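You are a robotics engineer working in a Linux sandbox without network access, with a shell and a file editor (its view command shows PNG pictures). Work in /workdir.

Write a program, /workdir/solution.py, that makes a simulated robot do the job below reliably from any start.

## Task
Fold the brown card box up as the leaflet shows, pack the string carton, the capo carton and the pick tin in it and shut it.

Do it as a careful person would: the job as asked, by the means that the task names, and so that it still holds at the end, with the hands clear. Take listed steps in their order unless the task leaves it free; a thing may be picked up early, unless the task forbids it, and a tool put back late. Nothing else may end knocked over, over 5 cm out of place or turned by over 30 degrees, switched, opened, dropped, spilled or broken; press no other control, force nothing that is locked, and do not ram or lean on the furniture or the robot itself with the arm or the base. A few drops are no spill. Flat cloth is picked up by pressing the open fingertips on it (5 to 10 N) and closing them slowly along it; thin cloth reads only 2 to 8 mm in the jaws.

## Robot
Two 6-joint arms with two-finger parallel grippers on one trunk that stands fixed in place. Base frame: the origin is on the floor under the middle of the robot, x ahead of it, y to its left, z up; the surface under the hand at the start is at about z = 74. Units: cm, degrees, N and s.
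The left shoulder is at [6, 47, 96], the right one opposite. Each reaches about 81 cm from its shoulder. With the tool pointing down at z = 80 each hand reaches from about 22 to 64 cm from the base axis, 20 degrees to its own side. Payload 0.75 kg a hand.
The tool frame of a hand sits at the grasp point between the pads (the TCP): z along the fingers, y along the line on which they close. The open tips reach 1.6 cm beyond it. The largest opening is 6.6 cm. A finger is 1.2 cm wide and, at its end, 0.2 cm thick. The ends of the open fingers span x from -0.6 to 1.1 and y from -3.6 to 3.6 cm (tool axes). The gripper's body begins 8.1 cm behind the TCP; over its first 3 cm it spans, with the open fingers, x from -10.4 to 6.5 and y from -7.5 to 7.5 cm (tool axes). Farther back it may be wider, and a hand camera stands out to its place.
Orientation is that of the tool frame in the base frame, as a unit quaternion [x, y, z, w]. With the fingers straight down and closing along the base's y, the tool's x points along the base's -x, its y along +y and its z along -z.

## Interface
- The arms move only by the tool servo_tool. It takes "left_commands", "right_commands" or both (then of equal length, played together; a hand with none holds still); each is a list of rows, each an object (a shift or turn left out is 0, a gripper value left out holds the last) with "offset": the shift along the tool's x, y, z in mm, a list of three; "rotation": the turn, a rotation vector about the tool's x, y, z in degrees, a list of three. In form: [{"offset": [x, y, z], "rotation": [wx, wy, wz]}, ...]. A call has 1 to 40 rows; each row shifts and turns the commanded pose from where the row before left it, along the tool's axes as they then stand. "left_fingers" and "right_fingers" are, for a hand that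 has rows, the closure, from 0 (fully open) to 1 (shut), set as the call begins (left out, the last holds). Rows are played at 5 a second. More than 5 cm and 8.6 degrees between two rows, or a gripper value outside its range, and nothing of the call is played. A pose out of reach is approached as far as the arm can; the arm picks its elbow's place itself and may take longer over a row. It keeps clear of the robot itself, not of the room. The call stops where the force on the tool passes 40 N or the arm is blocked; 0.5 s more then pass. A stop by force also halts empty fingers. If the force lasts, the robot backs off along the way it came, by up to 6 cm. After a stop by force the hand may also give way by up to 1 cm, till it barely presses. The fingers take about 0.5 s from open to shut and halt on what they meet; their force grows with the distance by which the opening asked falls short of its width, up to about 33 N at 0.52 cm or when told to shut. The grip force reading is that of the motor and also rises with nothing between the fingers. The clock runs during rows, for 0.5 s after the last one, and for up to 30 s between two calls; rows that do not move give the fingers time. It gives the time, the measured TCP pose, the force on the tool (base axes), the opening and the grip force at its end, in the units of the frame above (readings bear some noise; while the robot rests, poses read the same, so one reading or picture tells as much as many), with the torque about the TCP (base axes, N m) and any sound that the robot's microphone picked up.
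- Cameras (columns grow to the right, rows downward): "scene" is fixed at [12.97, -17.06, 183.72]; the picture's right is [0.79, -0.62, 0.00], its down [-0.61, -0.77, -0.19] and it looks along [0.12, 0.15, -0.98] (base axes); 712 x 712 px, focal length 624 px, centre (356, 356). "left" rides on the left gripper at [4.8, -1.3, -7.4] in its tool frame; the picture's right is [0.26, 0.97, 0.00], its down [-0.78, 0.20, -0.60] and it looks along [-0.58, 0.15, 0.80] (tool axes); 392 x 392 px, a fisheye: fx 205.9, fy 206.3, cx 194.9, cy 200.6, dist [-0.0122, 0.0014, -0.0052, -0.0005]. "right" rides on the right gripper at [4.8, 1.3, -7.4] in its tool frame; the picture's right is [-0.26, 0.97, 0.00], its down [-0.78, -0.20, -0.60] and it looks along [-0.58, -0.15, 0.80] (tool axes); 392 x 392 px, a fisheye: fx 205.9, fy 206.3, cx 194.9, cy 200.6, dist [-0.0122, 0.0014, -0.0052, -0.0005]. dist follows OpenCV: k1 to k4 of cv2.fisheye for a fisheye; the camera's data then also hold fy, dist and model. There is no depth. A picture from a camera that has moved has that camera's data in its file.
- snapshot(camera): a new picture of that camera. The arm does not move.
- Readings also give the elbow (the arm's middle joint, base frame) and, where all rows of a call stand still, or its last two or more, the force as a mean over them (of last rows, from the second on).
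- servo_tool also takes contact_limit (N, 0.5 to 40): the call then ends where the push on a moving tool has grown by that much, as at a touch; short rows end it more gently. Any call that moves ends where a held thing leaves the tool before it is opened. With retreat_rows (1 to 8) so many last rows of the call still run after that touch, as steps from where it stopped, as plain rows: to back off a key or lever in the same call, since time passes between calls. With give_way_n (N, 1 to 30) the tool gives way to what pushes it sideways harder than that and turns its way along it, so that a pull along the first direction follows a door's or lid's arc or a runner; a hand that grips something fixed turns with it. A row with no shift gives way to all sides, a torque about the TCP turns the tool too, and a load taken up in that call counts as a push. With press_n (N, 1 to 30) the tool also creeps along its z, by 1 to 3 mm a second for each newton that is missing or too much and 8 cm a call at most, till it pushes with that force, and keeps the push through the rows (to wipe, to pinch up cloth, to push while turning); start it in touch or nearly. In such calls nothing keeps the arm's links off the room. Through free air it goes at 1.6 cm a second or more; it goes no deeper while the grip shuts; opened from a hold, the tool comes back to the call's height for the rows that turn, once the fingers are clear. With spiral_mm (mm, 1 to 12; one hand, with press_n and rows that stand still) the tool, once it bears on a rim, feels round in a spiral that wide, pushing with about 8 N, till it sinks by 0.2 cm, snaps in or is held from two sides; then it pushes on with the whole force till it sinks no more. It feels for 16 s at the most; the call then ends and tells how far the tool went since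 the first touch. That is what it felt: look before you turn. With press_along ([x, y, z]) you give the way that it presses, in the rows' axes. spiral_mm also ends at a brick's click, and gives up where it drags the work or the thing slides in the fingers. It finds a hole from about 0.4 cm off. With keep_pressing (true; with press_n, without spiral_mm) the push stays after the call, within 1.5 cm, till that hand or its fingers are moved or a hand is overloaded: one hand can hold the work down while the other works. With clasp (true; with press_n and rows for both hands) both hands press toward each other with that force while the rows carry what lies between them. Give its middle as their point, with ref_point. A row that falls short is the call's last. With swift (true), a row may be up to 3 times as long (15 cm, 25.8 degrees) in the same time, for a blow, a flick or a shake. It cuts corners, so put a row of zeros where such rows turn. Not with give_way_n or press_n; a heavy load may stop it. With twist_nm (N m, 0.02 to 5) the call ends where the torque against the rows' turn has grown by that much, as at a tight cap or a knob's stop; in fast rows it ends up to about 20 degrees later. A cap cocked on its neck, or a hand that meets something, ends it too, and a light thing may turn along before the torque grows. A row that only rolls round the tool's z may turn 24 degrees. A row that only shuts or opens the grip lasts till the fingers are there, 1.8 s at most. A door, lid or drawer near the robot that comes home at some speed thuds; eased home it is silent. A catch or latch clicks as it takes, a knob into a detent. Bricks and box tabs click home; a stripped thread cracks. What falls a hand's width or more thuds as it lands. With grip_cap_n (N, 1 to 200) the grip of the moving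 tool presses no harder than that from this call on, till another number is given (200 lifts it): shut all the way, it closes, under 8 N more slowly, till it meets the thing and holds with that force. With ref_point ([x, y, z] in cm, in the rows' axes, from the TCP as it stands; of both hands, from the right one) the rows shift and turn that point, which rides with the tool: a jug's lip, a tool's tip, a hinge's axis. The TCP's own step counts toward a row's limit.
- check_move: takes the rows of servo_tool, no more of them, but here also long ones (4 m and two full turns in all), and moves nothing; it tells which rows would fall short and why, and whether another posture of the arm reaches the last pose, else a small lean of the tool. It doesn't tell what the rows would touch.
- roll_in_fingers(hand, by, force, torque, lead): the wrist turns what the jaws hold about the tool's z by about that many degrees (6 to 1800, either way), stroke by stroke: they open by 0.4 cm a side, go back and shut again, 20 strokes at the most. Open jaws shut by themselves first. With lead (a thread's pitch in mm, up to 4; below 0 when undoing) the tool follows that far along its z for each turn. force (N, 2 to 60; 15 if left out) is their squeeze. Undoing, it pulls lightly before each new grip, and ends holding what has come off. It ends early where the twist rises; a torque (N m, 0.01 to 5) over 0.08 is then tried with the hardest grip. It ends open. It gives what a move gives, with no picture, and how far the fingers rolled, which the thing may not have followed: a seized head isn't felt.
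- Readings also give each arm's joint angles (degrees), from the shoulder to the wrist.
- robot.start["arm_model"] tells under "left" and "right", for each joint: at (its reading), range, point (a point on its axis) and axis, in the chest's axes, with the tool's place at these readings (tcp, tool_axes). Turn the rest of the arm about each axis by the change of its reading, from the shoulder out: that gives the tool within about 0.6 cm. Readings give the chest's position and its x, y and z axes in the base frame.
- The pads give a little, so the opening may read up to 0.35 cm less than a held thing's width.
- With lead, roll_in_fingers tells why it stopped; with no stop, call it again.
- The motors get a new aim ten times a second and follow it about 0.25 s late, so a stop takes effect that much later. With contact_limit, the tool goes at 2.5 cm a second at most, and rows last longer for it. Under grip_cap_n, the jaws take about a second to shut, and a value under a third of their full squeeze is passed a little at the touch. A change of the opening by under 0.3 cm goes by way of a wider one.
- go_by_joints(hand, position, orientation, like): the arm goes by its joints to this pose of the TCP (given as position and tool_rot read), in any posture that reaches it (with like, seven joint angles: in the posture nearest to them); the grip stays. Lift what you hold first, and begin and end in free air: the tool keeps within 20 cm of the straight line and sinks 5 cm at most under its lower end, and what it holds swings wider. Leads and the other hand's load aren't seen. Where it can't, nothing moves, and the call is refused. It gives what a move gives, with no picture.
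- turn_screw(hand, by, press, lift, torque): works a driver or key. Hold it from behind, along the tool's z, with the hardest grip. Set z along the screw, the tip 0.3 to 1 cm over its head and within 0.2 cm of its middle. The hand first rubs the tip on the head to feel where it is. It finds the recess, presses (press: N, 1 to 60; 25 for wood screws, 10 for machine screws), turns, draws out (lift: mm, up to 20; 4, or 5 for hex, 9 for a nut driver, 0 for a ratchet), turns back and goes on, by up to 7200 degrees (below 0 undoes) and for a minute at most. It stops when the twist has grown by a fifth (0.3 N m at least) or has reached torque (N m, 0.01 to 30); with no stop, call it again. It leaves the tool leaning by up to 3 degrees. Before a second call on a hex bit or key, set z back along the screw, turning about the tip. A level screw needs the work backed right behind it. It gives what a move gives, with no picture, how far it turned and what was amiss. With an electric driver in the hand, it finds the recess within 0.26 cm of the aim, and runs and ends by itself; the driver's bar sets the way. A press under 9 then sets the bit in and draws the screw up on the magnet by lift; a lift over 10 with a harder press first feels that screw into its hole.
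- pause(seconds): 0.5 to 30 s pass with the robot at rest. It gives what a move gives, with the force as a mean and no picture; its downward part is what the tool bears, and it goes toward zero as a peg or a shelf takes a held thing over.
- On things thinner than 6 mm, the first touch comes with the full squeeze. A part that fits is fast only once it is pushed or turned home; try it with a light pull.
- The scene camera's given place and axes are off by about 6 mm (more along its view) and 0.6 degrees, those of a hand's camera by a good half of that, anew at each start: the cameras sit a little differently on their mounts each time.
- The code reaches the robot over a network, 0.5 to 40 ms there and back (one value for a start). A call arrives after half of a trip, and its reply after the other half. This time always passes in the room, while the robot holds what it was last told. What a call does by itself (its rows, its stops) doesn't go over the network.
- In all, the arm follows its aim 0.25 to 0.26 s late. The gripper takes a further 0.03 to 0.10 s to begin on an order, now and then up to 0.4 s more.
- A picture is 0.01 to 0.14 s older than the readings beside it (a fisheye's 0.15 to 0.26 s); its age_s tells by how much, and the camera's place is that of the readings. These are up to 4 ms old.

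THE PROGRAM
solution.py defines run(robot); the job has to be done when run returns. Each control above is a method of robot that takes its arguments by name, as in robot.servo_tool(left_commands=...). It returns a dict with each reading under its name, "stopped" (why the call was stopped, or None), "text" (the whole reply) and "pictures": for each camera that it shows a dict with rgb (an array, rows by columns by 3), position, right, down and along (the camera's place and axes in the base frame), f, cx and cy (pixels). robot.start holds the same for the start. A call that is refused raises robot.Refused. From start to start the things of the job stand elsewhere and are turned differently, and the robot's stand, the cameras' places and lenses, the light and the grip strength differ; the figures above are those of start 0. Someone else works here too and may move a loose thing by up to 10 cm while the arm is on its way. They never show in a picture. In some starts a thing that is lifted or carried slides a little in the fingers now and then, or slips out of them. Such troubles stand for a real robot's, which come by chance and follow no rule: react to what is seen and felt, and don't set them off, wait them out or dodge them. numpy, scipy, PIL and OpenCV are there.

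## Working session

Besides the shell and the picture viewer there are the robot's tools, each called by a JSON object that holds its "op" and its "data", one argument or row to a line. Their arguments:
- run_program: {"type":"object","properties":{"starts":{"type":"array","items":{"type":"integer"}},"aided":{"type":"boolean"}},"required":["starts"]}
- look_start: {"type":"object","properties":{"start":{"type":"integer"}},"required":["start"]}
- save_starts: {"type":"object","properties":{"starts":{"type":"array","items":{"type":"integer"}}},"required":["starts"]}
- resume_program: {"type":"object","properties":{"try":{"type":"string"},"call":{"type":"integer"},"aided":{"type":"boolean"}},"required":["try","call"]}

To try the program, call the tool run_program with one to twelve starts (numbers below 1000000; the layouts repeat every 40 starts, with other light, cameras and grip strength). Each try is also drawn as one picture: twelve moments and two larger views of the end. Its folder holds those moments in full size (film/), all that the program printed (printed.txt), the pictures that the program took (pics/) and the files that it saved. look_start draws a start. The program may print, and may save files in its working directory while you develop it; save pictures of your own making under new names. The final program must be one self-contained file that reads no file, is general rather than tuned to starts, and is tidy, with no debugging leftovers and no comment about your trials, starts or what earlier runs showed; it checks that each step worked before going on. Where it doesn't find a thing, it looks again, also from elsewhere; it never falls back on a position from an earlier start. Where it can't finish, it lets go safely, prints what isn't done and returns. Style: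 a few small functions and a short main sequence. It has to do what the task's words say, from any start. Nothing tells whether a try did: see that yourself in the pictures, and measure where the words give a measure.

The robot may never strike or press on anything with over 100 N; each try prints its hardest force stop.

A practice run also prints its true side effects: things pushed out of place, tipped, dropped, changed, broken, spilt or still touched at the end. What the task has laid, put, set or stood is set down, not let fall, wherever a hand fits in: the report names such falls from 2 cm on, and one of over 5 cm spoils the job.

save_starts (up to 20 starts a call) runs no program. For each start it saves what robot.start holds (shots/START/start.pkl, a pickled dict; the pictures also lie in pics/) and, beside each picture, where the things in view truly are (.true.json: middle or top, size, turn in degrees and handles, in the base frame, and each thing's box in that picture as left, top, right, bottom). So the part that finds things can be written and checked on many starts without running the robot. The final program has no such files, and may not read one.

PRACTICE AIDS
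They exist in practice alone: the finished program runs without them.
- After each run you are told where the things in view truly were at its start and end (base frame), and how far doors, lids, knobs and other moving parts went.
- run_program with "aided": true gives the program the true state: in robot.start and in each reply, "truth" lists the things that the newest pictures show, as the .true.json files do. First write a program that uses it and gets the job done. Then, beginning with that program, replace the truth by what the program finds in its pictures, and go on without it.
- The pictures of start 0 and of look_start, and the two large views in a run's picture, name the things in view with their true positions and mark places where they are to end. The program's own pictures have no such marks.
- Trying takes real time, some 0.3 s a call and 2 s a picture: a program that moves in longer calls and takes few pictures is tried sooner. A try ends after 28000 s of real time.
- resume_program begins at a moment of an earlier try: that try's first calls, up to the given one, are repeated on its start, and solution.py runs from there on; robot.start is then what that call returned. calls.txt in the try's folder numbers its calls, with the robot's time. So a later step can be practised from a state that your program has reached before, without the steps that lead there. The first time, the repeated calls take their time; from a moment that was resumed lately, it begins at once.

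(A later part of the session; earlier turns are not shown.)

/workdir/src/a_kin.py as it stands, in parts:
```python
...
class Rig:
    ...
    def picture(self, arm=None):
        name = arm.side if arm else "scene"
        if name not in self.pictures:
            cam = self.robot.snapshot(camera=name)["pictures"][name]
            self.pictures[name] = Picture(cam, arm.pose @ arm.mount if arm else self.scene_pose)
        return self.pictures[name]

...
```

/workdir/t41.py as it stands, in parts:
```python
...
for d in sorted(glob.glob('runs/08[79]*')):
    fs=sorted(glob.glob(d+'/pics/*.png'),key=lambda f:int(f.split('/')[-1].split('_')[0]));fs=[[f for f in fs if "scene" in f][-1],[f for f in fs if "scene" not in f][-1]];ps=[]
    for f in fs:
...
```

```bash
cd /workdir; cat > redo.py <<'E'
# redo.py run:call ... : last scene + last hand picture before, first scene picture after
import sys,glob,cv2,numpy as np
def pics(run):
    d=glob.glob(f'runs/09[3-9]_start{run}')[-1]
    calls=[int(l.split()[0]) for l in open(d+'/calls.txt') if 'snapshot' in l]
    fs=[f for f in sorted(glob.glob(d+'/pics/*.png'),key=lambda f:int(f.split('/')[-1].split('_')[0])) if '/000_' not in f]
    return list(zip(calls,fs))
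ims=[]
for a in sys.argv[1:]:
    run,n=a.split(':');n=int(n);P=pics(run)
    for c,f in ([p for p in P if p[0]<n and 'scene' in p[1]][-1],[p for p in P if p[0]<n and 'scene' not in p[1]][-1],[p for p in P if p[0]>n and 'scene' in p[1]][0]):
        im=cv2.resize(cv2.imread(f),(310,310),interpolation=cv2.INTER_AREA);cv2.putText(im,f'{run} {c}',(3,14),0,0.5,(0,255,255),2);ims.append(im)
while len(ims)%6: ims.append(np.zeros_like(ims[0]))
cv2.imwrite('v/a.png',np.vstack([np.hstack(ims[i:i+6]) for i in range(0,len(ims),6)]))
E
python3 redo.py 160:71 176:73 161:76 164:64 166:72 162:505 174:549 185:475 166:508 165:583
```

```text
(no output)
```

View /workdir/v/a.png

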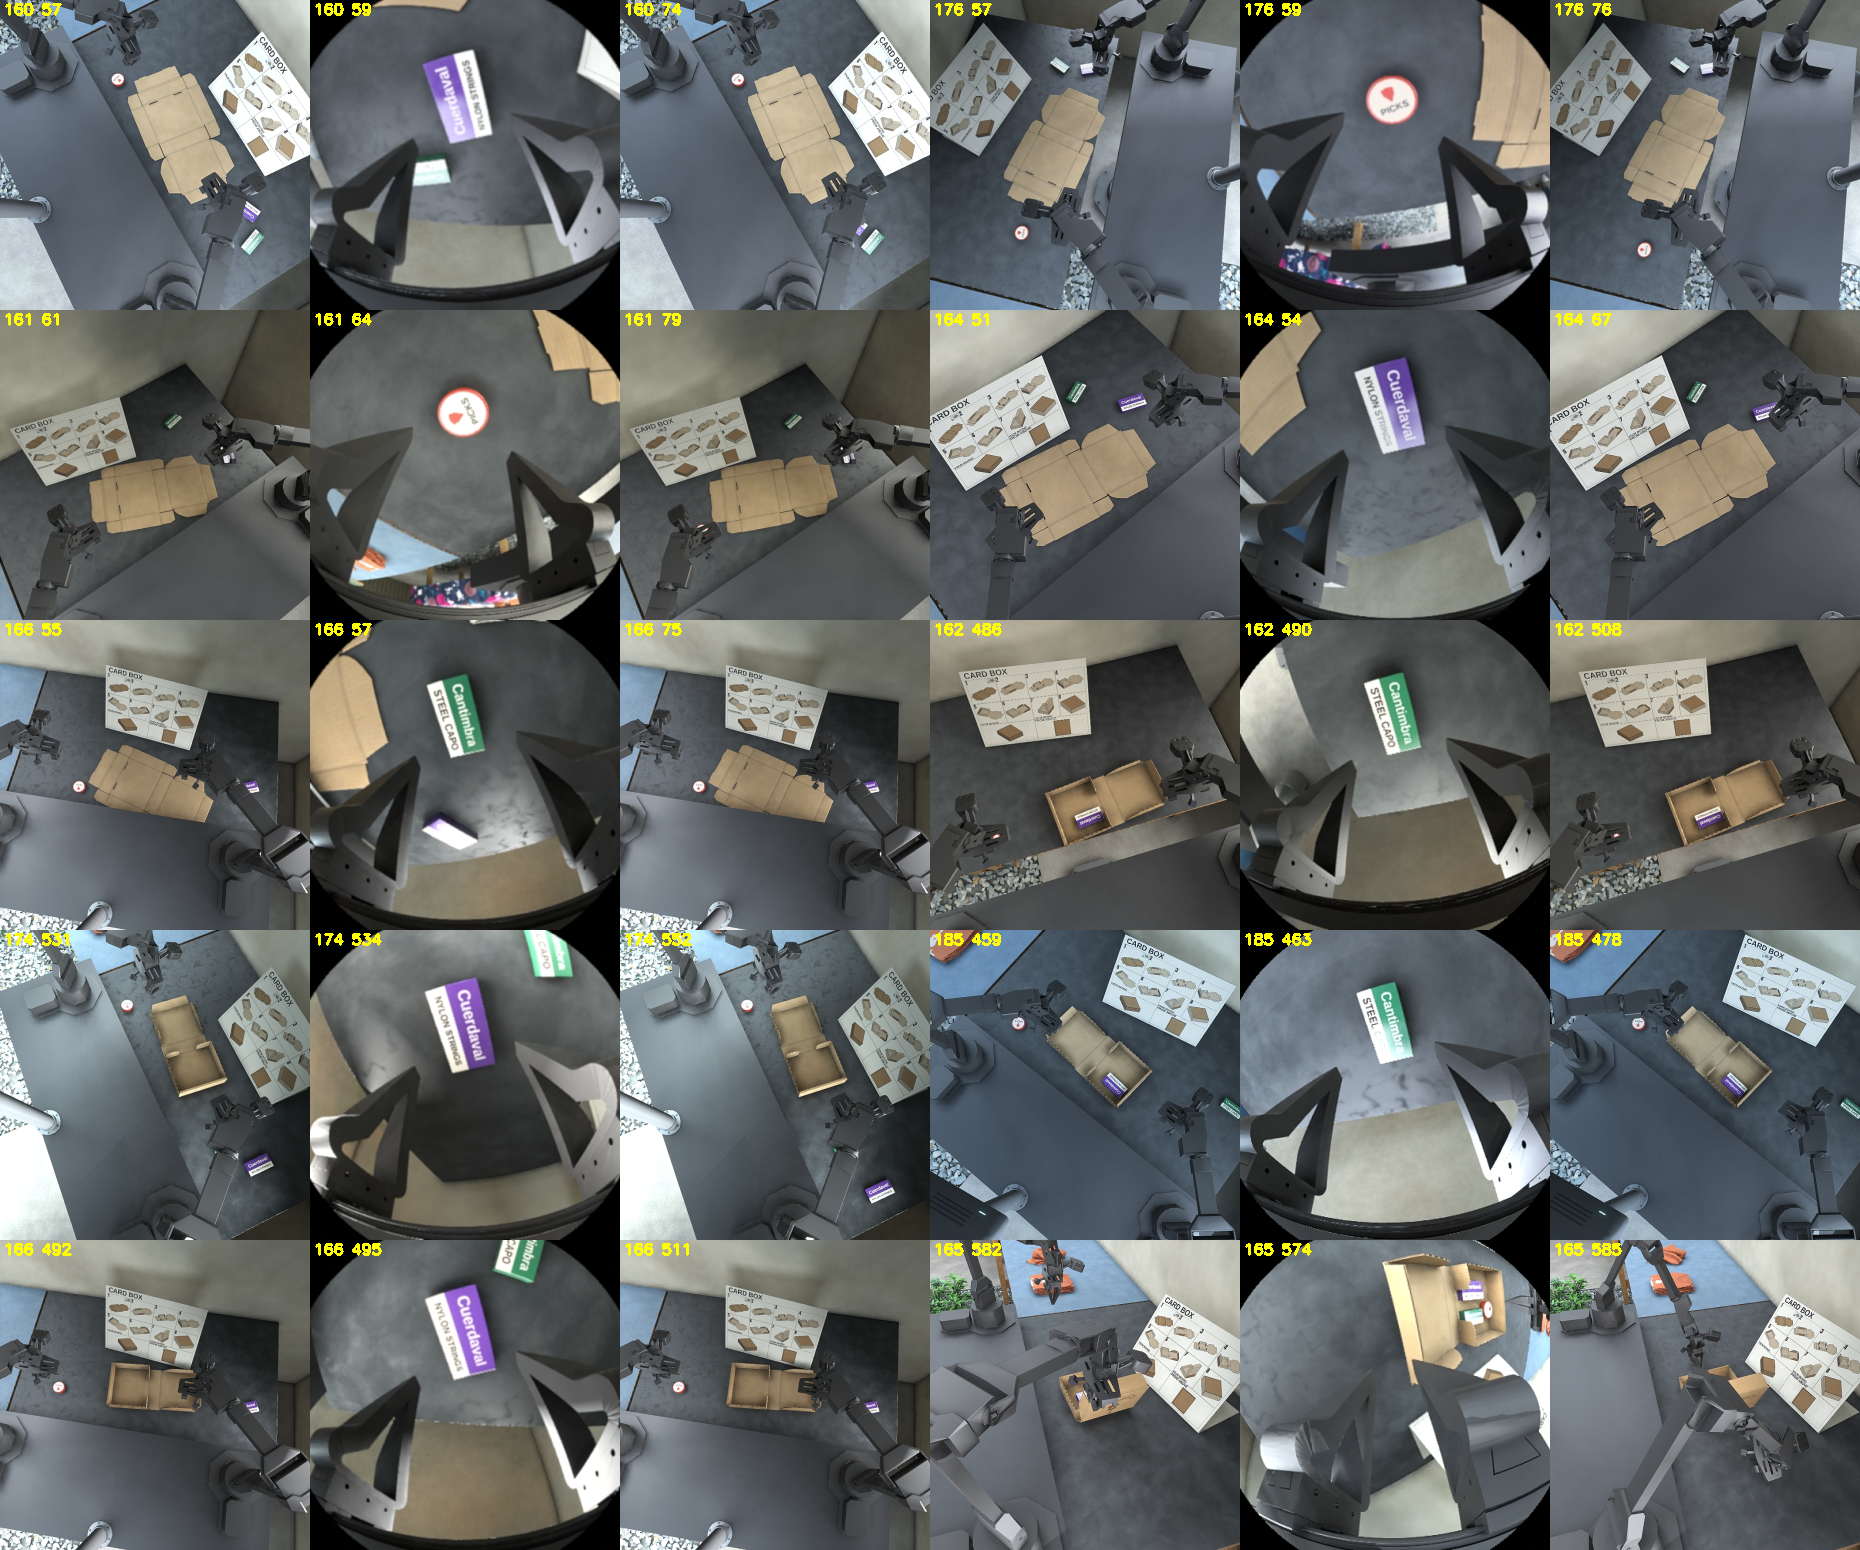

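```bash
cd /workdir; cat > tm.py <<'E'
import sys,glob
for a in sys.argv[1:]:
    run,n=a.split(':');n=int(n);L=[l.split() for l in open(glob.glob(f'runs/09*_start{run}')[-1]+'/calls.txt')]
    k=max(i for i in range(n) if L[i][3]=='snapshot')
    print(a,' '.join(f'{float(L[i][1])-float(L[i-1][1]):.1f}' for i in range(k+1,n)))
E
python3 tm.py 160:71 176:73 161:76 164:64 166:72 162:505 174:549 185:475 166:508; sed -n 366,412p src/c_job.py
```

```text
160:71 1.4 1.2 3.9 1.0 1.3 0.9 1.3 1.2 1.1 1.1 1.1 0.8
176:73 1.5 1.0 0.9 1.1 4.4 0.9 1.4 1.1 1.2 1.1 1.0 1.3 6.4 0.8
161:76 1.3 1.1 3.6 0.9 1.3 1.1 1.2 1.1 0.9 1.3 5.2 0.7
164:64 1.4 1.2 0.9 1.4 0.9 1.4 1.1 1.2 1.1 0.8
166:72 1.4 0.9 0.9 0.9 1.2 3.5 0.9 1.3 0.9 1.3 1.2 1.1 1.1 1.1 0.7
162:505 1.4 0.9 0.9 0.9 1.1 4.4 0.9 1.3 1.0 1.3 1.1 1.1 1.1 1.2 0.7
174:549 1.5 0.9 0.9 1.0 1.1 3.6 0.9 1.4 0.9 1.3 1.2 1.1 1.2 1.2 0.7
185:475 1.4 0.9 1.1 3.0 1.9 1.0 1.3 0.9 1.3 1.1 1.1 0.7
166:508 1.4 0.9 0.9 1.1 2.5 2.3 0.9 1.3 0.9 1.3 1.2 1.1 0.7
    return 23 < span(arm, item.place) < 57 and item.place[0] > 28 and jaws_fit(box, arm, item, 5.2)


def pick(job, arm, item):
    item.handled = True
    if not handy(job.box, arm, item):
        tug(job, item)
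    job.travel({arm: shifted(grasp(arm, item), 8 * UP)}, jaws={arm: 2 * JAW}, wait=0.2)
    expect(not item.flat or item.locate(job.picture(arm), item.place), f"the {item.name} isn't under the hand")
    expect(jaws_fit(job.box, arm, item), f"the {item.name} lies too close to a wall")
    job.travel({arm: shifted(grasp(arm, item), 2.5 * UP)}, height=6)
    job.settle(arm)
    job.move({arm: [grasp(arm, item)]}, pace=1.2)
    expect(near(arm.pose, arm.aim, 0.9, 6), f"the fingers don't get down beside the {item.name}")
    job.grip(arm, 0, 18, wait=1.2)
    expect(held(arm, item), f"the {item.name} isn't in the hand")


def held(arm, item):
    return abs(arm.width - item.width + 0.25) < 0.5


def put(job, arm, item, T, height):
    job.travel({arm: shifted(T, (height - 1) * UP)}, height=height)
    job.settle(arm, 0.3)
    trim = arm.trim
    job.move({arm: [T]}, pace=1.0, wait=0.4)
    expect(held(arm, item), f"the {item.name} slipped from the hand")
    expect(near(arm.pose, T, 2, 7), f"something is in the way of the {item.name}")
    if arm.pose[2, 3] < T[2, 3] + 0.4:
        job.settle(arm, 0.3)
    job.grip(arm, arm.width + 0.9, wait=0.6)
    arm.trim = trim
    job.rise(arm, by=9)


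@contextmanager
def carrying(job, arm, item):
    """Picks a thing up, and puts it back if what follows goes wrong."""
    pick(job, arm, item)
    try:
        yield
    except Snag:
        if held(arm, item):
            put(job, arm, item, grasp(arm, item), 7.5)
        raise
```

```bash
cd /workdir; cmp solution.py old2/solution_093.py && echo same
```

```text
same
```

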